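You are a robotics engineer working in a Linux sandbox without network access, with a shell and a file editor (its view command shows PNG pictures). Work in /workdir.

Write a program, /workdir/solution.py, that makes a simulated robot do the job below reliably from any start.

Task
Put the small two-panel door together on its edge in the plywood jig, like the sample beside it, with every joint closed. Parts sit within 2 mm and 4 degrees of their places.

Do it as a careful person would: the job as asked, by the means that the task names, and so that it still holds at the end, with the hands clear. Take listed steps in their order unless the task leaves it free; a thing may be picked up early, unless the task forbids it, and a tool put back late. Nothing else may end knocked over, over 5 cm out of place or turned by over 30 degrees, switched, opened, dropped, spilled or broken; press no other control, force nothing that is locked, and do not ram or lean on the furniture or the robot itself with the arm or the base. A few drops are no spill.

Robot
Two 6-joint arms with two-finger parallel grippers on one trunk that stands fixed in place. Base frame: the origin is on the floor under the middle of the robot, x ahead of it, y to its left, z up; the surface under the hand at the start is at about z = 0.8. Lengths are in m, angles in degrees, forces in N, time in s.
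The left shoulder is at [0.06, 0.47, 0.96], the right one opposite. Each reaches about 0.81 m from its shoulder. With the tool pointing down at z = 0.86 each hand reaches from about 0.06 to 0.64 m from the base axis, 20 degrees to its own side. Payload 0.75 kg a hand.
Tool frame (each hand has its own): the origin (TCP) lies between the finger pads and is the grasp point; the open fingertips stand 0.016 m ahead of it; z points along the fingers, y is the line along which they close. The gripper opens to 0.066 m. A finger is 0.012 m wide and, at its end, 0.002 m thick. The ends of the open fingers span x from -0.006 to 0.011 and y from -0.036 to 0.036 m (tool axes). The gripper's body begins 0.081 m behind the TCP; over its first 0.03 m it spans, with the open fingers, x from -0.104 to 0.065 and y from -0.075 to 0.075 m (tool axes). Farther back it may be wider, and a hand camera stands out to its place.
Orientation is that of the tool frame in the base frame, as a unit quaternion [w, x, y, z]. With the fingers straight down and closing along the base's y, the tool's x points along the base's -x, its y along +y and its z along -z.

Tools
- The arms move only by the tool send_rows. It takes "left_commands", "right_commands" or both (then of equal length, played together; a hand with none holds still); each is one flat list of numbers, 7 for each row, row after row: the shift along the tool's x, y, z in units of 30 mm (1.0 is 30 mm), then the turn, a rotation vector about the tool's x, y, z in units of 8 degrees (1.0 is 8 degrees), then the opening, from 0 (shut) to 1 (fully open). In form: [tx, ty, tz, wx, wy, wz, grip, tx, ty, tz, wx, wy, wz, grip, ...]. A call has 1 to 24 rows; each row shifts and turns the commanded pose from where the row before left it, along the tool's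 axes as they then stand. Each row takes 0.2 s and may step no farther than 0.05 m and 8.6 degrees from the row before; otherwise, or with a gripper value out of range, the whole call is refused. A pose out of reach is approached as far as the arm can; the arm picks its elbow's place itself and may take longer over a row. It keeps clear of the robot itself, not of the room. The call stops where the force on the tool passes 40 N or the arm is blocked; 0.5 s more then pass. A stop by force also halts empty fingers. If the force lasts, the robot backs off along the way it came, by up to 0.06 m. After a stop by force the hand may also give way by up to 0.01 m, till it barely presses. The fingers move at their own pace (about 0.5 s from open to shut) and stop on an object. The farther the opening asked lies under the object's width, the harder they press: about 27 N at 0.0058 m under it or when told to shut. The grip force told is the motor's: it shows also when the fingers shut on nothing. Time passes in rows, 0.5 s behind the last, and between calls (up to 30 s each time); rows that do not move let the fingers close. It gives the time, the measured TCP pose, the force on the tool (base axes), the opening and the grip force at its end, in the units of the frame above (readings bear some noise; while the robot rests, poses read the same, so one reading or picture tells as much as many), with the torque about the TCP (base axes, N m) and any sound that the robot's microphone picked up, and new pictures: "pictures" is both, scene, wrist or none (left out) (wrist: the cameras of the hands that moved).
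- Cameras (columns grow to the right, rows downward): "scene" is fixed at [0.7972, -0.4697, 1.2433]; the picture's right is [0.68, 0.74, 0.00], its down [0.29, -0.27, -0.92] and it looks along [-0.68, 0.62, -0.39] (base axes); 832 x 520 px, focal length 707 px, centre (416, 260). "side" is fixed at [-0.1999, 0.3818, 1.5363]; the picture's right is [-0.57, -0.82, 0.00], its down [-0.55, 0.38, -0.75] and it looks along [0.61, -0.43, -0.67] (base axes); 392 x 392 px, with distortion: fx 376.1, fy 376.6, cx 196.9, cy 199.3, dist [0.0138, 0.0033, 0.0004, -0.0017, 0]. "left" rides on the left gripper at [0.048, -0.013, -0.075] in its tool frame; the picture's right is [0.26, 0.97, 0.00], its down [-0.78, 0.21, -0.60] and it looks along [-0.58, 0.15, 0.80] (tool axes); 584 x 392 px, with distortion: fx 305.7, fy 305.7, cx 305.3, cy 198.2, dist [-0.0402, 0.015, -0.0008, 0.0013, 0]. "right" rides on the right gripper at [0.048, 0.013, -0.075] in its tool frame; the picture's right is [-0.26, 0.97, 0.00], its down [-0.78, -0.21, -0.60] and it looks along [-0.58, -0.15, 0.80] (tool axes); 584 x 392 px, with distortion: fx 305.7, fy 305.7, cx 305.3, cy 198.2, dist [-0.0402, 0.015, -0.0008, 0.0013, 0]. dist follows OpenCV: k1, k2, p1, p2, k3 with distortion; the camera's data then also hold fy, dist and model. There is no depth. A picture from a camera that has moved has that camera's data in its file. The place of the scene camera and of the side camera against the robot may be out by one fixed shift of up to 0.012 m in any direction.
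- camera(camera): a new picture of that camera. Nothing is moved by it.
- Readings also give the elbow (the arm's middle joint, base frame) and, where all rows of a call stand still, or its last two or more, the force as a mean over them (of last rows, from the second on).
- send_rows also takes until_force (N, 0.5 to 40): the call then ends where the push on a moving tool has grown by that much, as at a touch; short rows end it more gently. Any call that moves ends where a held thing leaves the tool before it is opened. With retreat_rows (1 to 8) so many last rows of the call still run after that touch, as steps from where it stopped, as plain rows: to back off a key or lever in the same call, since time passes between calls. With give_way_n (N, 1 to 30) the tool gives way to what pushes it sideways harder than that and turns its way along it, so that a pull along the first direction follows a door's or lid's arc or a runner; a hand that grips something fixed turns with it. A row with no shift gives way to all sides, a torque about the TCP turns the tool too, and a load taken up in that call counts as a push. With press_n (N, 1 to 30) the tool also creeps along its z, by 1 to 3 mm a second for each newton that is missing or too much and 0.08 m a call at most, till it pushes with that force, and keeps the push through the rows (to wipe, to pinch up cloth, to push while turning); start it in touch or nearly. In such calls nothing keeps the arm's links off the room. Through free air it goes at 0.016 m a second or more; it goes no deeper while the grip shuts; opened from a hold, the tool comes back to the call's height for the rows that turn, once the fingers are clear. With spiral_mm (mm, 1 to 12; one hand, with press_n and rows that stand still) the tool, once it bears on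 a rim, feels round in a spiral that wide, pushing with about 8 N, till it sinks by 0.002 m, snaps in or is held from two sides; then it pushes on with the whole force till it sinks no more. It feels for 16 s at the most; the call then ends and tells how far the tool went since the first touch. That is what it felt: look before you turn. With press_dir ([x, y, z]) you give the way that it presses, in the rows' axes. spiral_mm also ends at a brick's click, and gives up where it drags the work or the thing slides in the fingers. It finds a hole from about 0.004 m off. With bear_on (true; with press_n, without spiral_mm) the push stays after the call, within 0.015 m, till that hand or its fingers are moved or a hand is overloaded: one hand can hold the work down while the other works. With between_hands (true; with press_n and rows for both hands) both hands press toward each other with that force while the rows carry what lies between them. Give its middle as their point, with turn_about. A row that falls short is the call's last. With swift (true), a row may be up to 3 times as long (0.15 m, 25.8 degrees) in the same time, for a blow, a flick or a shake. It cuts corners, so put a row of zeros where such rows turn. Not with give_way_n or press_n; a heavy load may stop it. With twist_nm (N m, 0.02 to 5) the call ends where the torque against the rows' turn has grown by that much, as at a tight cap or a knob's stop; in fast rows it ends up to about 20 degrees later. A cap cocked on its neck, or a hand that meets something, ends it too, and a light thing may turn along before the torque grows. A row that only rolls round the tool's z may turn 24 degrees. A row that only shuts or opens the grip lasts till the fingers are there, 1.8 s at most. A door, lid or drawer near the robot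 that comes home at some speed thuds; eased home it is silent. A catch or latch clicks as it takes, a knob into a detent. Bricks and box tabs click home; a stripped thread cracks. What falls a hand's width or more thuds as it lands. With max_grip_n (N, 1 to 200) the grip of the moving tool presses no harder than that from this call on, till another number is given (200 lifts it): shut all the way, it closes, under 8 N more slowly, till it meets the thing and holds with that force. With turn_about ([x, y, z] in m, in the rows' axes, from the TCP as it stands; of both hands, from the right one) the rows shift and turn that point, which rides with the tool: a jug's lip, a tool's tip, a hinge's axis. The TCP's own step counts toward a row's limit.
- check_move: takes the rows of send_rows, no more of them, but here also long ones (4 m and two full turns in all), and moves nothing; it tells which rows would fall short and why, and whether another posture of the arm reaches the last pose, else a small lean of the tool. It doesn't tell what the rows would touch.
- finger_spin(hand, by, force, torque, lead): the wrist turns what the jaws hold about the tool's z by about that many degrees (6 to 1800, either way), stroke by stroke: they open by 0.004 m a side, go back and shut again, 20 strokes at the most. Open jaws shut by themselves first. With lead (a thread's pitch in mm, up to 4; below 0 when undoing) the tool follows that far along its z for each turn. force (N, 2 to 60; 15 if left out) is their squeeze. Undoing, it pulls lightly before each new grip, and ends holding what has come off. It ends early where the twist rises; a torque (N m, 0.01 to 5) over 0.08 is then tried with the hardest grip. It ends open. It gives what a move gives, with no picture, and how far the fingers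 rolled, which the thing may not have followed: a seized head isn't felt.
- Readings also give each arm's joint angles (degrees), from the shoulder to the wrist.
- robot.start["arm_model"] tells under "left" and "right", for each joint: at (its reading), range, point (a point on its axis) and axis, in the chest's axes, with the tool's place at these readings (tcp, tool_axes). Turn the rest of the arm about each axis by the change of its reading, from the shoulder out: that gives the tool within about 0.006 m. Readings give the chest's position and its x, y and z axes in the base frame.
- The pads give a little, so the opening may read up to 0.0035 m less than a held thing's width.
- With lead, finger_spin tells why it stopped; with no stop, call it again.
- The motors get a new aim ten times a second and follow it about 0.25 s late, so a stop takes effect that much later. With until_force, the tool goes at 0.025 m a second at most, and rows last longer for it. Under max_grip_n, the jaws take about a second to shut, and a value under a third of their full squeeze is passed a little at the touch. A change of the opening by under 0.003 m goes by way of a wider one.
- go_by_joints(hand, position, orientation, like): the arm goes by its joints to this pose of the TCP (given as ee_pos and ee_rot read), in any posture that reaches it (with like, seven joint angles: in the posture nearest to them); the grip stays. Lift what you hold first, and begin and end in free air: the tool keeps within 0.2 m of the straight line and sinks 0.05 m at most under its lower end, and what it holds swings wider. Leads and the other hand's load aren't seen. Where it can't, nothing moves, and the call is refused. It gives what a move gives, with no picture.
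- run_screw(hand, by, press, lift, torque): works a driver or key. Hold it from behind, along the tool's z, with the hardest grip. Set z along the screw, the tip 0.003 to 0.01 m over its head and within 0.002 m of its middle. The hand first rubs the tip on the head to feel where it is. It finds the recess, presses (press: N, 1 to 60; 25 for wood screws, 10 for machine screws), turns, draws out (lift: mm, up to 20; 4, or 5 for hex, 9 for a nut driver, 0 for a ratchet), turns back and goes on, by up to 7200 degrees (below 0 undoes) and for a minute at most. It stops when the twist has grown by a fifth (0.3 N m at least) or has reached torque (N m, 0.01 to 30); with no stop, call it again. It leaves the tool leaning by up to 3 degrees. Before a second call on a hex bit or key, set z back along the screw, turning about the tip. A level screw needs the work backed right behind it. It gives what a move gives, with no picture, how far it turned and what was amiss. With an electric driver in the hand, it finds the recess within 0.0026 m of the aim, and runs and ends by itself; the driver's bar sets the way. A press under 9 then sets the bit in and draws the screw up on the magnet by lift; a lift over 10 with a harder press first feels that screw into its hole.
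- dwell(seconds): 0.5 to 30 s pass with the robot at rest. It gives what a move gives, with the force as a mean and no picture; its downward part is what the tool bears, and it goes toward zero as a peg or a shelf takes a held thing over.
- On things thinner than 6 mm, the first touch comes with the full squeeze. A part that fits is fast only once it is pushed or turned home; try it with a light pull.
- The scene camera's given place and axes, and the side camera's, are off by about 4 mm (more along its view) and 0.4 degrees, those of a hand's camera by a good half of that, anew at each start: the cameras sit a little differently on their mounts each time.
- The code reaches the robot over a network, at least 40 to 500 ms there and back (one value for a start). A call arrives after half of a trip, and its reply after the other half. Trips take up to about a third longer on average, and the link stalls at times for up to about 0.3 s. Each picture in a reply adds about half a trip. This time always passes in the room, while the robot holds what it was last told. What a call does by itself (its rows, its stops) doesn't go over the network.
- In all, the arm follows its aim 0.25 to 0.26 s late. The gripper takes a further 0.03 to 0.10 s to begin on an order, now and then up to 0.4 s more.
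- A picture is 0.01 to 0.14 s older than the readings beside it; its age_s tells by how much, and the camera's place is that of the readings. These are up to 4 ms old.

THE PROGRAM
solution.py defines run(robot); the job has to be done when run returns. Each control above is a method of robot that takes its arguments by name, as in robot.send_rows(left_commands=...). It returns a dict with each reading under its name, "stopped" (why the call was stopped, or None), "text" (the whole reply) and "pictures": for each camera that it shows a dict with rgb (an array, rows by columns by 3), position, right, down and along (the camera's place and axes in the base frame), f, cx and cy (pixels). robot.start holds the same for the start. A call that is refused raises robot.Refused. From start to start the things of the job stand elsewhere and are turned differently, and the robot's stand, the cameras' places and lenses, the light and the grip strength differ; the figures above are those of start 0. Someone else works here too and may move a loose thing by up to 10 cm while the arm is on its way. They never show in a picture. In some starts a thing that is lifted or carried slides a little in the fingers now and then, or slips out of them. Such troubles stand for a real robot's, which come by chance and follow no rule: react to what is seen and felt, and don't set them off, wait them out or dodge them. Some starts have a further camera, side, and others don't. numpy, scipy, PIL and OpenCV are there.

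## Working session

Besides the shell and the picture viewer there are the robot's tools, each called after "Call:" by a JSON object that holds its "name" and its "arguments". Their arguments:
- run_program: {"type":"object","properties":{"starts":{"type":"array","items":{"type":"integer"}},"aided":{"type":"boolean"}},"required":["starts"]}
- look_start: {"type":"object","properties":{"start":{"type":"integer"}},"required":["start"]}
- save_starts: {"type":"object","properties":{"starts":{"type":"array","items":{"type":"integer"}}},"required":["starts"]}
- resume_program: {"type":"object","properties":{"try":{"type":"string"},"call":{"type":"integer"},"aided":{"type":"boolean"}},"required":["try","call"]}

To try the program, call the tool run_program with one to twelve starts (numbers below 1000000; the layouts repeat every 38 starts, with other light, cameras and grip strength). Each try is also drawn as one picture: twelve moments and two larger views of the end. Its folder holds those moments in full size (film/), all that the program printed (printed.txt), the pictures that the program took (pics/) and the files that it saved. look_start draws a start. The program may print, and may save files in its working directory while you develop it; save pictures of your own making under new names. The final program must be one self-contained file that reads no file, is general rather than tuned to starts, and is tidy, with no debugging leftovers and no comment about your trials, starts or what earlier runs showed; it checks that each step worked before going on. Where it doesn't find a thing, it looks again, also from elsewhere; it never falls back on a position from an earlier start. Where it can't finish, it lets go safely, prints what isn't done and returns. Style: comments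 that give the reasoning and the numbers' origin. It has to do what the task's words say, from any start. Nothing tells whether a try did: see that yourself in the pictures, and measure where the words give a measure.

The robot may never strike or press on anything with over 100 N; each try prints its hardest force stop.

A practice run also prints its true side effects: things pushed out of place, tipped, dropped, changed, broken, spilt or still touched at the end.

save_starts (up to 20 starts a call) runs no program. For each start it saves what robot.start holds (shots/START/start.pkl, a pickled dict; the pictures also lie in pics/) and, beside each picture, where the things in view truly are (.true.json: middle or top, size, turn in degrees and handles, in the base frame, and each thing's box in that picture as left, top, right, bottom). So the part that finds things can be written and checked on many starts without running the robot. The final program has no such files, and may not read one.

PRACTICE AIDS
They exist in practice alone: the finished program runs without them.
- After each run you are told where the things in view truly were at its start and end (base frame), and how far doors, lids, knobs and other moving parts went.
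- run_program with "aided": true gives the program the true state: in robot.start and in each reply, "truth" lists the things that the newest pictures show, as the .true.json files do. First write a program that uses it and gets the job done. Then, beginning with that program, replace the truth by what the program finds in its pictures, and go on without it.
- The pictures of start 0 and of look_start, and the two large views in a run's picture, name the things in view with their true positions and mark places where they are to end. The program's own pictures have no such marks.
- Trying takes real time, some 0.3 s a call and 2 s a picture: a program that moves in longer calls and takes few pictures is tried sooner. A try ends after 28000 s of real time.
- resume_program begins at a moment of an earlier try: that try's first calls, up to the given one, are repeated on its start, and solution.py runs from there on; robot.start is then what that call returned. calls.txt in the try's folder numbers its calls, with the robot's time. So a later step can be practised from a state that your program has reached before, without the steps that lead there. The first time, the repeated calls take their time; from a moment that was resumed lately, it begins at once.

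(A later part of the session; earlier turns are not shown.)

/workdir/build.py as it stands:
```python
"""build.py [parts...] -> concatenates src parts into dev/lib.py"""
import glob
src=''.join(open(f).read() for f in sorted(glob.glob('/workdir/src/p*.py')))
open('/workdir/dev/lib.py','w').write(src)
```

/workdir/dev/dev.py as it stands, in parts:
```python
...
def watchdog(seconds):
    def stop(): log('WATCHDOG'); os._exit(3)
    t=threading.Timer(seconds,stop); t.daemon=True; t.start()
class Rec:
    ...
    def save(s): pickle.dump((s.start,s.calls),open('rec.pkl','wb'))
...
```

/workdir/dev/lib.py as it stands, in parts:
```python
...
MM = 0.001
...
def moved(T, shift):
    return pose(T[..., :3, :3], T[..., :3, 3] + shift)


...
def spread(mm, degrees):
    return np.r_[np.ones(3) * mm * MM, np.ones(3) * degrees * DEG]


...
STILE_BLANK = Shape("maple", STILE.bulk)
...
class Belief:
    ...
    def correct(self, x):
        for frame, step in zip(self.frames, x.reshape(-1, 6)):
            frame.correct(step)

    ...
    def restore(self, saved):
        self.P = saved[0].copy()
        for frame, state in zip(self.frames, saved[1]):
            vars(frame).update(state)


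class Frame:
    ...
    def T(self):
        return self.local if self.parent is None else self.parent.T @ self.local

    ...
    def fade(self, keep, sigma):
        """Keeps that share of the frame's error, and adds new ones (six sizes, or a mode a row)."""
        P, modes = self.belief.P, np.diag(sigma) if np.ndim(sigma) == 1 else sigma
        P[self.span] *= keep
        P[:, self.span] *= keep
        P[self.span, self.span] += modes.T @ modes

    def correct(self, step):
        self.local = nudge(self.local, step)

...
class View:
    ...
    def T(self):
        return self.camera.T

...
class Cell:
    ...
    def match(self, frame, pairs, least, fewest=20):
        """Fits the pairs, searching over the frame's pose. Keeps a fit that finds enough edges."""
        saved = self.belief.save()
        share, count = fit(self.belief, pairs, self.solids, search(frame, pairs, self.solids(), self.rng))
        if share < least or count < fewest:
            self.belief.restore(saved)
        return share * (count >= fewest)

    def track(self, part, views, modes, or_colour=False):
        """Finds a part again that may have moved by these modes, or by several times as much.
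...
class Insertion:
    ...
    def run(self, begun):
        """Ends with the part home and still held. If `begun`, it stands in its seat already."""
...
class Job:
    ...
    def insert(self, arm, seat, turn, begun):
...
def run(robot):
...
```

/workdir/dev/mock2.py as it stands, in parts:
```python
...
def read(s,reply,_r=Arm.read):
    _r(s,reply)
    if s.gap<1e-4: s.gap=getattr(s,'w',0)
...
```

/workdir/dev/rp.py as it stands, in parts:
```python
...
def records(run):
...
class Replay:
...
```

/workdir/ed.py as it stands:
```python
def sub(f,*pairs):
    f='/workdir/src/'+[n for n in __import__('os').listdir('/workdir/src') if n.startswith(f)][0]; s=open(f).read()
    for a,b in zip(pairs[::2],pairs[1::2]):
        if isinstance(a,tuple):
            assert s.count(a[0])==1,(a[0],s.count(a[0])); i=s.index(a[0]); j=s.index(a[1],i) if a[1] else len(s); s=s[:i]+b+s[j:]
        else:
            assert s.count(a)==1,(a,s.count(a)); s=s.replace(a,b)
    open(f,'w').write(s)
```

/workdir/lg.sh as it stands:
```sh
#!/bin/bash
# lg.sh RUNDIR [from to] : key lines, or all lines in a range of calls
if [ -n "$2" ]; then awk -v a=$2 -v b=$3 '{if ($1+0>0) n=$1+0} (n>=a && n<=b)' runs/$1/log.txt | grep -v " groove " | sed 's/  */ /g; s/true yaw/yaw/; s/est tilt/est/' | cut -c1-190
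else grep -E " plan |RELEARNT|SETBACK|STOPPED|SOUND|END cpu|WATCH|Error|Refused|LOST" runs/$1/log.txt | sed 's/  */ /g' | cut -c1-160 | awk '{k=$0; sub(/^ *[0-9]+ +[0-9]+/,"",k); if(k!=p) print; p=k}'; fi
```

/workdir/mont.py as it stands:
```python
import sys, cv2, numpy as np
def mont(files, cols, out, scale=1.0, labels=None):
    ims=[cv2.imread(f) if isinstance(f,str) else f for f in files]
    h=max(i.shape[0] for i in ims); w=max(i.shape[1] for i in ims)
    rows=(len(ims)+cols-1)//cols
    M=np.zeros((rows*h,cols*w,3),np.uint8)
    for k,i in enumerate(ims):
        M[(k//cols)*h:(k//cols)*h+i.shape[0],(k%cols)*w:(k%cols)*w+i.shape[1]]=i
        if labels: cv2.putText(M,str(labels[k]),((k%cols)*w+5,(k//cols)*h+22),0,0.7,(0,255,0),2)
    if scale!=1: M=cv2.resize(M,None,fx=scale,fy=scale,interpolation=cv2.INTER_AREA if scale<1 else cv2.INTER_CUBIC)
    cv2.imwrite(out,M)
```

View /workdir/v/a.png

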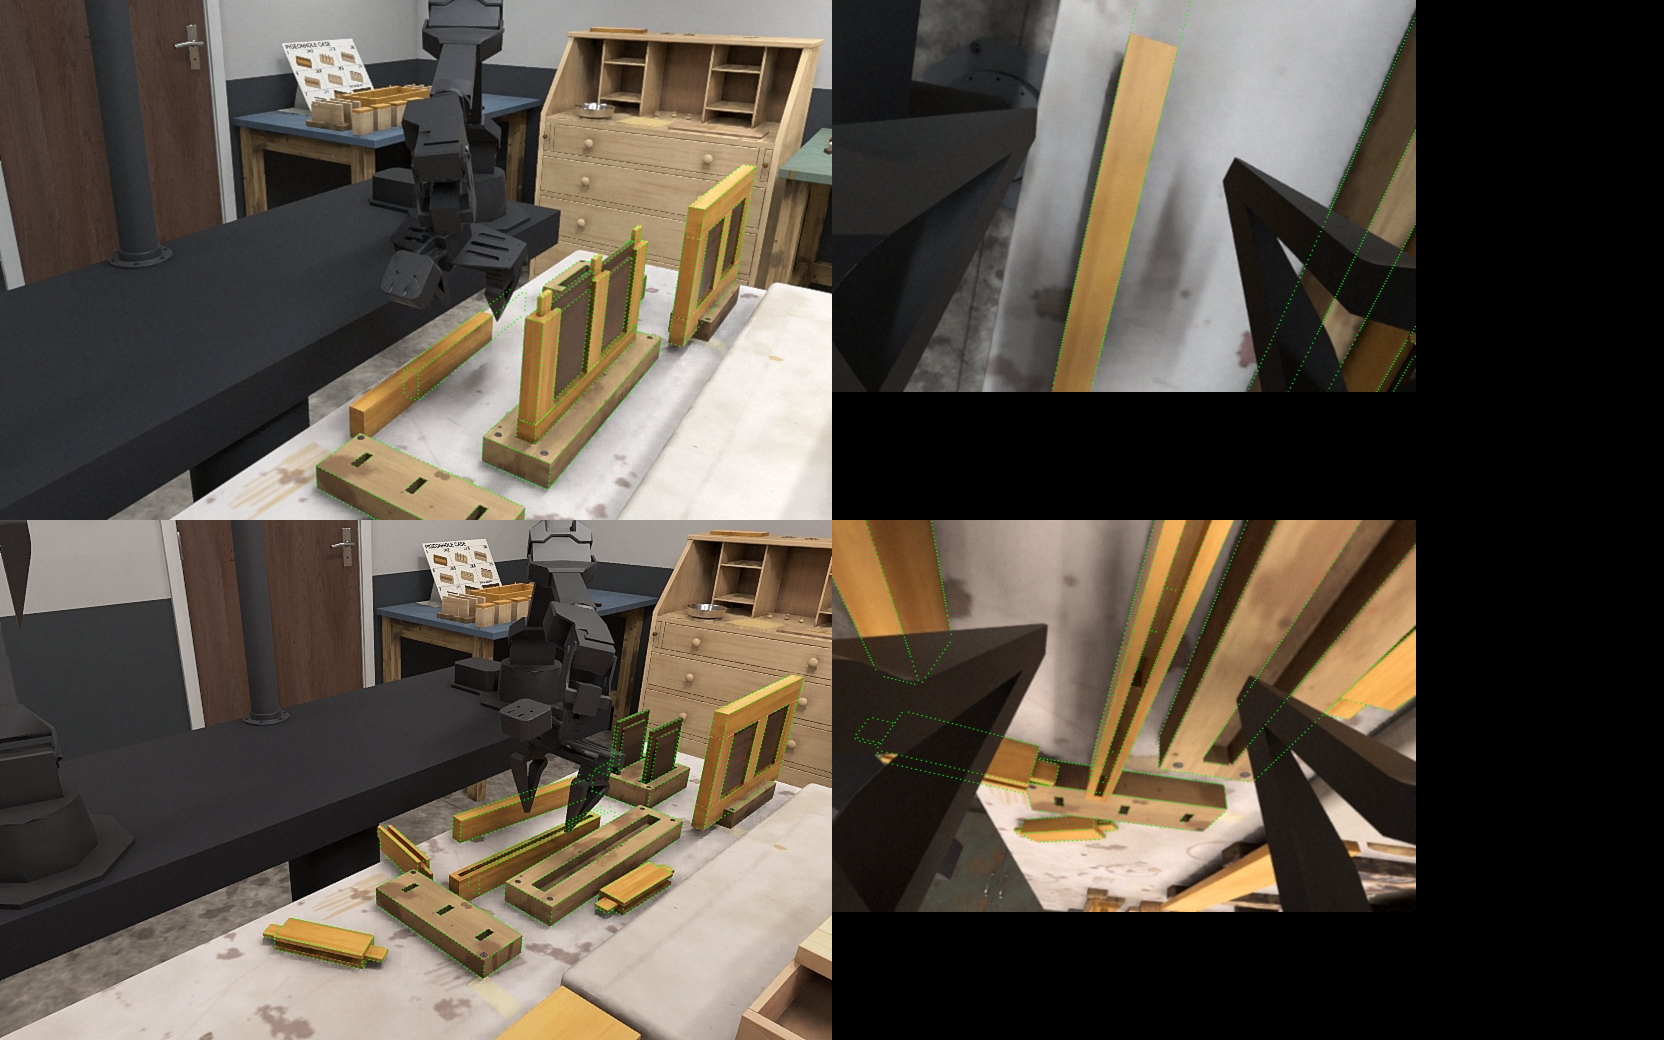

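```bash
cd /workdir/dev && cat dev.py | head -60; ls; cat > slid.py <<'EOF'
"""slid.py RUN...: the search along a stile, tried at each check of a loose stile in replays"""
import os; os.environ['OPENBLAS_NUM_THREADS']='1'
from dev import *
import rp,copy
watchdog(1500)
RN=np.random.default_rng(1)
def follow_ends(self,part,views):
    saved,pairs,along=self.belief.save(),[(view,part) for view in views],part.T[:3,0]; out=[]; p0=part.T[:3,3]
    for shift in (0,-25,25,-75,75):
        part.local=moved(part.local,shift*MM*along)
        part.fade(1,np.r_[np.diag(spread(.5,.3)),[np.r_[along*(15 if shift else 0)*MM,0,0,0]]])
        out.append((self.match(part,pairs,0),(part.T[:3,3]-p0)@along*1000)); self.belief.restore(saved)
    return out
_s=Cell.still_there
def still_there(s,part,views):
    o=_s(s,part,views)
    if o and part.blank is STILE_BLANK and not part.snug:
        st=copy.deepcopy(s.rng.bit_generator.state); saved=s.belief.save(); t0=time.process_time()
        f=lambda o:' '.join('%.2f@%4.0f'%x for x in o)
        print(RUN,R.n,len(views),'as is     ',f(follow_ends(s,part,views)),'%.1fs'%(time.process_time()-t0),flush=True)
        for _ in range(2):
            d=RN.uniform(6,100)*RN.choice([-1,1]); part.local=moved(part.local,-d*MM*part.T[:3,0])
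            print(RUN,R.n,len(views),'off %6.0f'%d,f(follow_ends(s,part,views)),flush=True); s.belief.restore(saved)
        s.rng.bit_generator.state=st
    return o
Cell.still_there=still_there
lib.print=lambda *a:0
for RUN in sys.argv[1:]:
    R=rp.Replay(RUN)
    try: lib.run(R)
    except rp.End: pass
EOF
(timeout 570 python slid.py 028_start228 028_start229 028_start231 028_start243 > /tmp/s1.txt 2>&1 & timeout 570 python slid.py 028_start239 028_start248 028_start251 028_start230 > /tmp/s2.txt 2>&1; wait); cat /tmp/s1.txt /tmp/s2.txt | sed 's/028_start//'
```

```text
"""Development helpers: recording, truth, drawing."""
import pickle, numpy as np, cv2, sys, time
np.set_printoptions(linewidth=220,suppress=True,precision=2)
sys.path.insert(0,'/workdir')
from mont import mont
import lib
from lib import *
U=np.array([1e3,1e3,1e3,57.3,57.3,57.3])
def log(*a): print(*a,file=open('log.txt','a'))
import os, threading
def watchdog(seconds):
    def stop(): log('WATCHDOG'); os._exit(3)
    t=threading.Timer(seconds,stop); t.daemon=True; t.start()
class Rec:
    def __init__(s,robot,limit=600): watchdog(limit); s.robot=robot; s.start=robot.start; s.calls=[]; s.Refused=robot.Refused; s.truth=robot.start.get('truth')
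    def __getattr__(s,name):
        def f(**kw):
            o=getattr(s.robot,name)(**kw); s.calls.append((name,kw,o)); s.last=o
            if o.get('truth'): s.truth=o['truth']
            return o
        return f
    def save(s): pickle.dump((s.start,s.calls),open('rec.pkl','wb'))
KIND={'door stile':STILE,'end rail':END_RAIL,'cross rail':CROSS_RAIL,'raised panel':PANEL,'sample door':SAMPLE}
def tpose(t): return pose(rot(t['yaw']*DEG*EZ)@rot(t['tilt']*DEG*EX),t['centre'])
def truth_things(bl,truth):
    x,y,_=[t for t in truth if t['name']=='sample door'][0]['centre']; R=rot(90*DEG*EZ); flat=np.array([2*MM,2*MM,0,0,0,.5*DEG])
    fx=[Thing(bl,'jig',JIG,pose(R,[x-.045,y-.3,.8]),flat*0),Thing(bl,'prack',PANEL_RACK,pose(R,[x-.135,y-.05,.8]),flat),Thing(bl,'rrack',RAIL_RACK,pose(p=[x-.09,y-.535,.8]),flat),Thing(bl,'sample',SAMPLE,pose(R,[x,y,.8]),flat)]
    parts=[Thing(bl,t['name'],KIND[t['name']],tpose(t),spread(1,1)) for t in truth if t['name'] in KIND and t['name']!='sample door']
    return fx,parts
def draw(view,rgb,things,scale=2,solids=None,hidden=True):
    im=rgb[...,::-1].copy()
    if hidden: im[view.hidden,0]=np.minimum(im[view.hidden,0],200)+40
    im=cv2.resize(im,None,fx=scale,fy=scale,interpolation=cv2.INTER_CUBIC); solids=solids or [t.solid for t in things]
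    for t in things:
        for p in view.outline(t.shape,t.T,solids,4)[2]: dot(im,p,scale)
    return im
def dot(im,p,scale,c=(0,255,0),r=6): cv2.circle(im,tuple(np.round(((p+.5)*scale-.5)*8).astype(int)),r,c,-1,cv2.LINE_AA,3)
def seeded(robot,cls=None,views=5):
    """cell with things from the truth, arms calibrated"""
    c=(cls or Cell)(robot); c.fixtures,c.parts=truth_things(c.belief,robot.start['truth']); j=c.fixtures[0].T[:3,3]
    c.furniture.append((np.array([box((102,600),(-231,415),(0,31)),box((120,200),(-785,-245),(0,34)),box((235,600),2000,(0,150))]),pose(p=j)))
    for n in('scene','left','right'):
        v=c.view(n,robot.start['pictures'][n]); log(n,c.match(v.camera,[(v,t) for t in c.fixtures],.65))
    for a in c.arms: c.park(a)
    for a in c.arms:
        seen=[a.q]
        for k in range(views):
            Q=c.viewpoints(a,j+[0,0.05*(1 if a.side=='left' else -1),0.03],0.22,0.35,0.049)
            q=Q[np.argmax(np.linalg.norm(Q[:,None]-np.array(seen),axis=-1).min(1))]; seen.append(q)
            c.travel(a,q,margin=0.045); v=c.look(a)
            log(a.side,len(Q),q/DEG,'err',(a.q-q)/DEG,'bias',a.bias/DEG)
            for p in c.parts: c.track(p,v,spread(0,0))
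        c.park(a)
    return c
def tr(robot,thing):
    ts=[t for t in robot.truth if t['name']==thing.name]
    if not ts: return None
    t=min(ts,key=lambda t:np.linalg.norm(t['centre']-thing.T[:3,3])); return t['centre'],t['yaw'],t['tilt'],t['foot_top_z']
def est(thing):
    T=thing.T; return T[:3,3].round(4).tolist(),round(np.degrees(np.arctan2(T[1,0],T[0,0])),1),round(np.degrees(np.arccos(T[2,2])),1)
__pycache__
a1.py
ba.py
ba1.pkl
ba12.pkl
ba24.pkl
base0.py
cal.py
cal2.py
cal3.py
cal4.py
col.py
corner.py
corner2.py
dev.py
dump.py
exp.py
exp_press.py
g.py
gs.py
kin0.py
km.py
km2.py
lib.py
mock.py
mock2.py
o1.txt
o12.txt
o24.txt
pe.py
pe2.py
rp.py
shapes0.py
stub.py
sv.py
t1.py
t10.py
t2.py
t3.py
t4.py
t5.py
t6.py
t7.py
t8.py
t9.py
t_drag.py
t_oor.py
vis0.py
wrap.py
Traceback (most recent call last):
  File "/workdir/dev/slid.py", line 30, in <module>
    try: lib.run(R)
         ~~~~~~~^^^
  File "/workdir/dev/lib.py", line 2351, in run
    job.work()
    ~~~~~~~~^^
  File "/workdir/dev/lib.py", line 2315, in work
    if not self.next_step():
           ~~~~~~~~~~~~~~^^
  File "/workdir/dev/lib.py", line 2299, in next_step
    self.take_stock(whole_bench(cell))
    ~~~~~~~~~~~~~~~^^^^^^^^^^^^^^^^^^^
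  File "/workdir/dev/lib.py", line 2041, in take_stock
    weigh_grooves(cell, part, views)
    ~~~~~~~~~~~~~^^^^^^^^^^^^^^^^^^^
  File "/workdir/dev/lib.py", line 1395, in weigh_grooves
    trace("groove", part, side, view.name, float(width), float(ratio), room, seen.sum())
                                ^^^^^^^^^
AttributeError: 'View' object has no attribute 'name'
Traceback (most recent call last):
  File "/workdir/dev/slid.py", line 30, in <module>
    try: lib.run(R)
         ~~~~~~~^^^
  File "/workdir/dev/lib.py", line 2351, in run
    job.work()
    ~~~~~~~~^^
  File "/workdir/dev/lib.py", line 2315, in work
    if not self.next_step():
           ~~~~~~~~~~~~~~^^
  File "/workdir/dev/lib.py", line 2299, in next_step
    self.take_stock(whole_bench(cell))
    ~~~~~~~~~~~~~~~^^^^^^^^^^^^^^^^^^^
  File "/workdir/dev/lib.py", line 2041, in take_stock
    weigh_grooves(cell, part, views)
    ~~~~~~~~~~~~~^^^^^^^^^^^^^^^^^^^
  File "/workdir/dev/lib.py", line 1395, in weigh_grooves
    trace("groove", part, side, view.name, float(width), float(ratio), room, seen.sum())
                                ^^^^^^^^^
AttributeError: 'View' object has no attribute 'name'
```

```bash
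cd /workdir/dev && sed -i 's/^lib.print=lambda \*a:0/lib.print=lambda *a:0; View.name=""/' slid.py && (timeout 570 python slid.py 028_start228 028_start229 028_start231 028_start243 > /tmp/s1.txt 2>&1 & timeout 570 python slid.py 028_start239 028_start248 028_start251 028_start230 > /tmp/s2.txt 2>&1; wait); cat /tmp/s1.txt /tmp/s2.txt | sed 's/028_start//'
```

```text
228 18 2 as is      1.00@  -0 1.00@  -0 1.00@  -0 0.74@ -77 0.62@  87 0.3s
228 18 2 off     54 0.74@  -0 0.75@ -17 1.00@  54 0.74@ -44 1.00@  54
228 18 2 off     20 0.80@   1 0.78@  15 1.00@  20 0.75@ -51 0.65@  89
228 154 2 as is      0.69@   0 0.67@ -19 0.74@  42 0.61@ -50 1.00@  93 0.2s
228 154 2 off    -95 1.00@  -2 1.00@  -2 1.00@  -2 0.72@ -61 0.57@  65
228 154 2 off    -46 0.73@  -0 0.75@   2 1.00@  47 0.67@ -65 1.00@  47
228 198 2 as is      0.99@   0 0.99@   0 0.99@   0 0.67@ -70 0.56@  92 0.2s
228 198 2 off    -84 0.64@   0 0.62@ -12 0.56@   6 0.99@ -84 0.38@  53
228 198 2 off    -58 0.64@   0 0.99@ -58 0.56@  33 0.99@ -58 0.50@  53
229 34 10 as is      0.94@  -0 0.94@  -0 0.94@  -0 0.69@ -57 0.71@  10 0.5s
229 34 10 off      9 0.71@   1 0.94@   9 0.94@   9 0.69@ -40 0.94@   9
229 34 10 off     57 0.70@  -0 0.94@  57 0.94@  57 0.68@ -38 0.94@  57
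229 35 2 as is      1.00@  -0 0.94@  -0 0.94@  -0 0.78@ -67 0.76@  52 0.3s
229 35 2 off    -37 0.76@   0 1.00@ -37 0.72@  15 0.83@ -44 0.54@  76
229 35 2 off     35 0.82@  -0 0.80@   6 1.00@  34 0.78@ -59 0.75@  81
229 154 2 as is      1.00@  -0 1.00@  -0 1.00@  -0 0.85@ -66 0.78@  53 0.2s
229 154 2 off     49 0.85@   0 0.86@ -17 1.00@  49 0.86@ -18 1.00@  49
229 154 2 off    -44 0.75@  -0 1.00@ -44 0.79@ -13 1.00@ -44 0.66@  70
231 19 2 as is      0.97@   0 0.96@   0 0.96@   0 0.72@ -66 0.70@  80 0.3s
231 19 2 off     25 0.71@   0 0.82@  18 0.97@  25 0.75@ -58 0.96@  25
231 19 2 off    -77 0.69@   1 0.75@ -42 0.71@   3 0.96@ -77 0.61@  29
231 158 2 as is      0.96@   0 0.96@  -0 0.96@   0 0.79@ -74 0.77@  63 0.2s
231 158 2 off    -32 0.78@  -0 0.96@ -32 0.77@  25 0.82@ -78 0.74@  66
231 158 2 off    -98 0.73@   0 0.76@ -36 0.73@   8 0.96@ -98 0.57@  56
243 18 2 as is      0.97@   0 0.97@  -0 0.97@   0 0.65@ -70 0.70@  39 0.3s
243 18 2 off    -96 0.79@  -0 0.71@ -46 0.79@   0 0.97@ -96 0.67@  48
243 18 2 off     57 0.66@   0 0.69@  -9 0.73@  11 0.47@ -75 0.97@  57
243 63 10 as is      0.99@   0 0.99@   0 0.99@   0 0.72@ -12 0.71@  12 0.7s
243 63 10 off     32 0.68@   0 0.99@  32 0.99@  32 0.61@ -35 0.99@  32
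243 63 10 off    -97 0.51@   1 0.74@ -93 0.62@ -50 0.99@ -97 0.52@  11
243 183 2 as is      0.98@   0 0.98@   0 0.98@   0 0.67@ -87 0.65@  75 0.2s
243 183 2 off    -55 0.69@  -1 0.98@ -54 0.66@  21 0.98@ -54 0.50@  55
243 183 2 off    -65 0.64@   0 0.98@ -65 0.65@  11 0.98@ -65 0.37@  75
243 203 2 as is      0.98@  -0 0.98@  -0 0.98@  -0 0.69@ -89 0.75@  64 0.3s
243 203 2 off    -79 0.73@  -0 0.98@ -79 0.65@  25 0.98@ -79 0.60@  75
243 203 2 off     92 0.63@  -0 0.61@ -17 0.74@  41 0.46@ -73 0.98@  92
239 30 10 as is      0.98@   0 0.99@   0 0.98@   0 0.80@ -50 0.63@  43 0.6s
239 30 10 off     54 0.80@   0 0.79@  -1 0.99@  54 0.75@ -51 0.98@  54
239 30 10 off     20 0.81@  -0 1.00@  20 0.99@  20 0.78@ -44 0.98@  20
239 30 10 as is      0.72@  -0 0.98@  31 0.98@  31 0.69@ -11 0.98@  31 0.9s
239 30 10 off    -95 0.69@  -1 0.98@ -64 0.84@ -56 0.98@ -64 0.64@  29
239 30 10 off    -46 0.83@  -2 0.98@ -15 0.98@ -15 0.98@ -15 0.76@  16
239 32 2 as is      0.84@  -0 0.88@  24 1.00@  32 0.81@ -61 0.80@  79 0.3s
239 32 2 off    -84 0.81@  -0 0.87@ -13 0.65@  21 1.00@ -51 0.56@  60
239 32 2 off    -58 0.84@   0 1.00@ -25 0.78@  21 0.88@ -34 0.62@  60
239 107 10 as is      0.98@   0 0.98@  -0 0.98@   0 0.75@ -56 0.70@  28 0.6s
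239 107 10 off      9 0.73@  -0 0.98@   9 0.98@   9 0.75@ -50 0.97@   9
239 107 10 off     57 0.73@  -0 0.73@  15 0.98@  57 0.66@ -49 0.97@  57
239 236 2 as is      0.95@  -0 0.84@ -37 0.95@   0 0.86@ -63 0.83@  51 0.2s
239 236 2 off    -37 0.80@  -0 0.95@ -37 0.82@  15 0.87@ -77 0.71@  61
239 236 2 off     35 0.84@  -0 0.85@ -26 0.81@  21 0.54@ -68 0.83@  48
248 18 2 as is      0.94@   0 0.95@   0 0.95@   0 0.68@ -47 0.72@  63 0.3s
248 18 2 off     49 0.68@  -0 0.70@  13 0.95@  49 0.71@ -69 0.94@  49
248 18 2 off    -44 0.68@   0 0.94@ -44 0.67@  17 0.95@ -44 0.65@  68
248 151 10 as is      0.97@   0 0.97@  -0 0.97@   0 0.78@ -69 0.70@  43 0.6s
248 151 10 off     25 0.75@  -1 0.97@  25 0.97@  25 0.75@ -78 0.97@  25
248 151 10 off    -77 0.62@  -1 0.97@ -77 0.66@ -10 0.97@ -77 0.61@   7
248 179 2 as is      0.84@  -0 0.85@   0 0.85@   0 0.63@ -84 0.57@  45 0.2s
248 179 2 off    -32 0.56@   0 0.85@ -32 0.59@   3 0.62@ -74 0.49@  75
248 179 2 off    -98 0.49@   0 0.53@ -25 0.45@  25 0.85@ -98 0.26@  75
248 202 2 as is      0.91@   0 0.91@  -0 0.90@   0 0.81@ -74 0.63@  69 0.2s
248 202 2 off    -96 0.48@   0 0.62@ -28 0.48@  25 0.90@ -96 0.28@  75
248 202 2 off     57 0.87@  -0 0.81@ -23 0.79@  27 0.52@ -70 0.89@  57
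251 18 2 as is      1.00@   0 0.89@ -15 1.00@   0 0.81@ -42 0.82@  65 0.4s
251 18 2 off     32 0.81@   0 0.78@ -23 1.00@  32 0.81@ -11 0.91@  51
251 18 2 off    -97 0.87@   0 0.85@ -24 0.89@   1 1.00@ -97 0.78@  47
251 41 10 as is      0.96@   0 0.96@   0 0.96@   0 0.74@ -14 0.69@  39 0.5s
251 41 10 off    -55 0.69@   0 0.96@ -54 0.70@ -18 0.96@ -55 0.67@  14
251 41 10 off    -65 0.68@  -0 0.96@ -65 0.69@ -17 0.96@ -65 0.66@  22
251 43 2 as is      0.93@  -0 0.93@  -0 0.93@   0 0.60@ -87 0.75@  75 0.2s
251 43 2 off    -79 0.77@   0 0.79@ -37 0.79@  11 0.92@ -79 0.70@  75
251 43 2 off     92 0.51@   0 0.65@  15 0.65@  15 0.46@ -16 0.93@  92
251 65 10 as is      0.98@  -0 0.98@  -0 0.98@  -0 0.80@  -8 0.73@  18 0.5s
251 65 10 off     10 0.79@   1 0.98@  10 0.97@  10 0.69@ -14 0.68@  44
251 65 10 off     49 0.59@   0 0.69@  25 0.98@  49 0.59@   2 0.97@  49
251 67 2 as is      1.00@   0 1.00@  -0 1.00@   0 0.70@ -75 0.64@  72 0.2s
251 67 2 off    -12 0.77@   0 1.00@ -12 1.00@ -12 0.74@ -75 0.55@  78
251 67 2 off     86 0.71@  -0 0.68@ -30 0.75@  25 0.66@ -74 1.00@  86
251 224 2 as is      1.00@  -0 1.00@  -0 1.00@  -0 0.78@ -74 0.96@  75 0.3s
251 224 2 off     62 0.77@  -0 0.78@ -23 0.85@  45 0.68@ -66 1.00@  62
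251 224 2 off    -85 0.94@  -0 0.87@ -19 0.96@  25 1.00@ -85 0.68@  74
230 32 2 as is      0.97@   0 0.97@   0 0.97@   0 0.84@ -74 0.71@  71 0.3s
230 32 2 off     54 0.86@   0 0.83@ -20 0.86@  50 0.79@ -65 0.97@  54
230 32 2 off     77 0.81@  -0 0.80@ -17 0.89@  71 0.77@ -56 0.97@  77
230 152 2 as is      1.00@   0 1.00@  -0 1.00@   0 0.60@ -78 0.70@  64 0.2s
230 152 2 off     20 0.68@  -0 1.00@  20 1.00@  20 0.59@ -58 1.00@  20
230 152 2 off     70 0.59@   0 0.59@  -8 1.00@  70 0.38@ -75 1.00@  70
```

```bash
cd /workdir && cat > /tmp/e2.py <<'EOF'
import sys; sys.path.insert(0,'/workdir')
from ed import sub
sub('p5',
'''    def still_there(self, part, views):
        """Checks on a part that no hand holds. In a slot it can hardly do more than lean."""
        if not part.snug:
            return self.track(part, views, spread(1, 1))
''','''    def find_ends(self, part, views):
        """Slid along itself, a stile still fits with all its long edges; so that is tried too."""
        saved = kept = self.belief.save()
        pairs, along = [(view, part) for view in views], np.r_[part.T[:3, 0], 0, 0, 0] * MM
        best = self.match(part, pairs, 0) + 0.03
        for shift in (-25, 25, -75, 75):
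            self.belief.restore(saved)
            part.correct(shift * along)
            part.fade(1, np.r_[np.diag(spread(0.5, 0.3)), [15 * along]])
            if (share := self.match(part, pairs, 0)) > best:
                best, kept = share, self.belief.save()
        self.belief.restore(kept)

    def still_there(self, part, views):
        """Checks on a part that no hand holds. In a slot it can hardly do more than lean."""
        if not part.snug:
            found = self.track(part, views, spread(1, 1))
            if found and part.blank is STILE_BLANK:
                self.find_ends(part, views)
            return found
''')
EOF
python /tmp/e2.py && python build.py; ./lg.sh 028_start248 126 186 | cut -c1-170; grep -h "STOPPED" runs/0{1,2}*/log.txt | grep -c "left the tool"
```

```text
127 373 track panel#39 0.75/0.78/0.88 col 1.00 at [58.43 -0.17 97.47] rv [ 0.27 0.78 -0.53]
127 373 placed left panel panel#39 True at [58.43 -0.17 97.47] rv [ 0.27 0.78 -0.53]
127 373 plan right panel panel#38 3.40 right [] [] 
131 391 track panel#38 0.71/0.76/0.74 col 1.00 at [250.41 62.34 60.67] rv [ 0.54 -0.25 -0.17]
134 398 grasp panel#38 right [ 0.17 -0.45 -0.08] [-0. 0.71 -0.7 ] [[12. 0. 39.]] 13.00 
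136 402 STOPPED stopped in row 9 (right hand): the held thing left the tool; the commanded pose is now the measured one t: 402.1 | left_ee_pos: [0.3017, 0.5126, 1.1635] |
136 402 SETBACK the right arm was stopped (stopped in row 9 (right hand): the held thing left the tool; the commanded pose is now the measured one) 
151 461 track panel#39 0.58/0.71/0.70 col 0.99 at [57.76 -0.68 94.53] rv [ 0.13 -0.29 -0.72]
151 461 track stile#33 0.97 col 0.94 at [ 33.32 152.49 17.22] rv [ 15.08 179.26 0.74]
151 461 track stile#34 0.78/0.82/0.85 col 1.00 at [ 0.43 -0.66 30.09] rv [-1.21 -0.23 -0.03]
151 461 track rail#35 0.89 col 0.99 at [-111.93 -0.5 97.15] rv [ 0.04 -0.09 -0.29]
151 461 track rail#36 0.86 col 0.98 at [112.96 -0.46 97.14] rv [ -0.76 179.96 -0.32]
151 461 track rail#37 0.91 col 0.99 at [ 0.47 -0.35 96.99] rv [179.94 -0.09 0.27]
151 461 candidate panel 0.77 1.00 [336.29 168.32 861.54] 3.95 2.1116216 True 
151 461 stock [panel#39 stile#33 stile#34 rail#35 rail#36 rail#37 panel#38] [] [bottom stile left rail cross rail right rail left panel] 
 panel#39 PANEL [0. 0.] at [57.72 -0.66 94.56] rv [ 0.13 -0.31 -0.71]
 stile#33 STILE [ 0. -8.] at [ 33.34 152.51 17.24] rv [ 15.09 179.26 0.79]
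 stile#34 STILE [8. 0.] at [ 0.44 -0.66 30.07] rv [-1.21 -0.24 -0.04]
 rail#35 END_RAIL [ 8. -8.] at [-111.91 -0.49 97.16] rv [ 0.03 -0.08 -0.31]
 rail#36 END_RAIL [ 0. -8.] at [112.96 -0.45 97.16] rv [ -0.78 179.96 -0.33]
 rail#37 CROSS_RAIL [8. 8.] at [ 0.47 -0.35 97. ] rv [179.94 -0.09 0.27]
 panel#38 PANEL [0. 0.] at [249.72 62.15 61.54] rv [-0.48 -0.09 -0.09]
151 461 plan right panel panel#38 2.32 right [] [] 
153 474 track panel#38 0.62/0.72/0.73 col 0.98 at [249.77 62.01 61.86] rv [-0.48 -0.2 -0.25]
156 481 grasp panel#38 right [-0.75 -0.34 0.7 ] [ 0.01 0.61 -0.79] [[ 0. 0. 39.]] 13.00 
158 485 track panel#38 0.74/0.75/0.75 col 1.00 at [251.81 64.19 112.69] rv [ 0.32 -1.59 0.32]
158 485 deliver right [right panel] [0.56 inf inf inf] 
161 500 observer 4.97 150 [-238.25 53.37 14.07] 
162 501 track rail#36 0.95 col 1.00 at [112.92 -0.35 97.09] rv [ -0.61 179.94 -0.14]
162 501 track rail#37 0.92 col 1.00 at [ 0.4 -0.57 97.16] rv [179.95 -0.17 0.36]
162 501 track rail#35 0.80/0.83/0.85 col 1.00 at [-111.87 -0.57 97.22] rv [ 0.18 -0.12 -0.31]
162 501 track panel#38 0.79/0.80/0.82 col 0.96 at [-57.01 -0.32 233.71] rv [ 0.24 -0.12 -0.05]
162 501 see panel#38 [ -0.56 -1.33 137.12 -0.54 -1.34 137.3 ] 0.33 
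165 509 peck panel#38 127.00 0.90 0.79 [2.36 2.22] -8.89 
167 513 peck panel#38 108.00 0.70 0.49 [4.27 4.1 ] -8.41 
168 516 push panel#38 77.59 [-0.6 -0.02 76.9 -0.87 -0.02 76.96] 0 
169 518 push panel#38 54.93 [-0.18 -0.1 53.91 -0.08 -0.1 53.89] 0 
170 521 push panel#38 31.90 [-0.27 -0.73 29.99 -0.26 -0.73 29.59] 0 
171 523 push panel#38 7.79 [-0.94 -0.17 6.84 -1.02 -0.17 6.95] 0 
172 525 push panel#38 -5.00 [1.97 2.39 0.25 2.76 2.37 1.6 ] 0 
175 530 track panel#38 0.81/0.70/0.83 col 0.95 at [-54.73 -0.52 94.59] rv [-0.01 -0.02 -0.31]
175 530 placed right panel panel#38 True at [-54.73 -0.52 94.59] rv [-0.01 -0.02 -0.31]
175 530 plan top stile stile#33 0.23 right [] [] 
179 549 track stile#33 0.85 col 1.00 at [ 33.15 152.67 17.44] rv [ 14.94 179.13 0.84]
181 554 grasp stile#33 right [ 0.93 0.81 -1.14] [-0.01 0.01 -1. ] [[ 0. 0. -5.]] 18.00 
183 558 track stile#33 0.97 col 1.00 at [ 32.13 152.45 60.18] rv [ 15.14 179.21 0.07]
183 558 deliver right [top stile] [0.09 0.14] 
184 562 STOPPED stopped in row 9 (right hand): the held thing left the tool; the commanded pose is now the measured one t: 561.7 | left_ee_pos: [0.2997, 0.5113, 1.163] | 
184 562 SETBACK the right arm was stopped (stopped in row 9 (right hand): the held thing left the tool; the commanded pose is now the measured one) 
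32
```

```bash
cd /workdir/dev && cat > slips.py <<'EOF'
import glob,re,pickle,numpy as np,sys
sys.path.insert(0,'.'); import rp
tot={}
for d in sorted(glob.glob('/workdir/runs/0*/log.txt')):
    L=open(d).read().split('\n'); run=d.split('/')[-2]; last=None
    if any('DROP' in l for l in L): continue
    for l in L:
        m=re.match(r'\s*(\d+)\s+(\d+) grasp (\w+)#\d+ (\w+)',l)
        if m: last=m; tot[m[3]]=tot.get(m[3],0)+1
        if ('left the tool' in l and 'STOPPED' in l or 'has slipped out' in l) and last:
            n,t=l.split()[:2]; side=last[4]
            try:
                R=rp.records(run); p0=np.array(R[int(last[1])][2][side+'_ee_pos']); p1=np.array(R[int(n)][2][side+'_ee_pos']); print(run,last[3],'calls',int(n)-int(last[1]),'dt',int(t)-int(last[2]),'moved',((p1-p0)*1000).round(),'z %.3f'%p1[2])
            except Exception as e: print(run,last[3],int(n)-int(last[1]),int(t)-int(last[2]),e)
print(tot)
EOF
python slips.py | sort -k2,2 -s
```

```text
{'stile': 217, 'rail': 278, 'panel': 161}
020_start50 panel calls 2 dt 4 moved [-1.  0. 45.] z 0.950
020_start53 panel calls 2 dt 4 moved [ 0. -0. 46.] z 0.951
028_start248 panel calls 2 dt 4 moved [ 1. -2. 50.] z 0.952
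019_start41 rail calls 2 dt 3 moved [-0.  1. 46.] z 0.868
019_start45 rail calls 2 dt 4 moved [-3.  1. 44.] z 0.865
019_start46 rail calls 3 dt 7 moved [ 46.  94. 162.] z 0.982
020_start50 rail calls 3 dt 9 moved [ 99.  44. 220.] z 1.039
020_start61 rail calls 2 dt 4 moved [-0. -0. 46.] z 0.871
022_start57 rail calls 3 dt 7 moved [ 37.  19. 161.] z 1.007
023_start77 rail calls 2 dt 4 moved [ 0.  1. 46.] z 0.865
023_start99 rail calls 2 dt 4 moved [ 1.  1. 47.] z 0.870
024_start145 rail calls 3 dt 6 moved [  44. -108.  155.] z 0.969
024_start145 rail calls 2 dt 5 moved [ 1. -1. 46.] z 0.868
028_start256 rail calls 3 dt 7 moved [-114. -123.  139.] z 0.968
016_start7 stile calls 3 dt 7 moved [ 83.  20. 173.] z 1.005
017_start7 stile calls 3 dt 7 moved [  7.  24. 152.] z 0.984
017_start7 stile calls 12 dt 40 moved [ 57. 504. 326.] z 1.163
019_start39 stile calls 3 dt 10 moved [ 37. -37. 112.] z 0.949
019_start39 stile calls 3 dt 7 moved [ -2.  13. 174.] z 1.004
020_start50 stile calls 4 dt 12 moved [-118.  358.   37.] z 0.870
022_start61 stile calls 3 dt 7 moved [ -15. -152.  140.] z 0.969
023_start72 stile calls 3 dt 8 moved [ 10. -57. 191.] z 1.024
028_start243 stile calls 2 dt 5 moved [-2. -0. 44.] z 0.877
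028_start248 stile calls 3 dt 8 moved [ 22.   7. 156.] z 0.987
```

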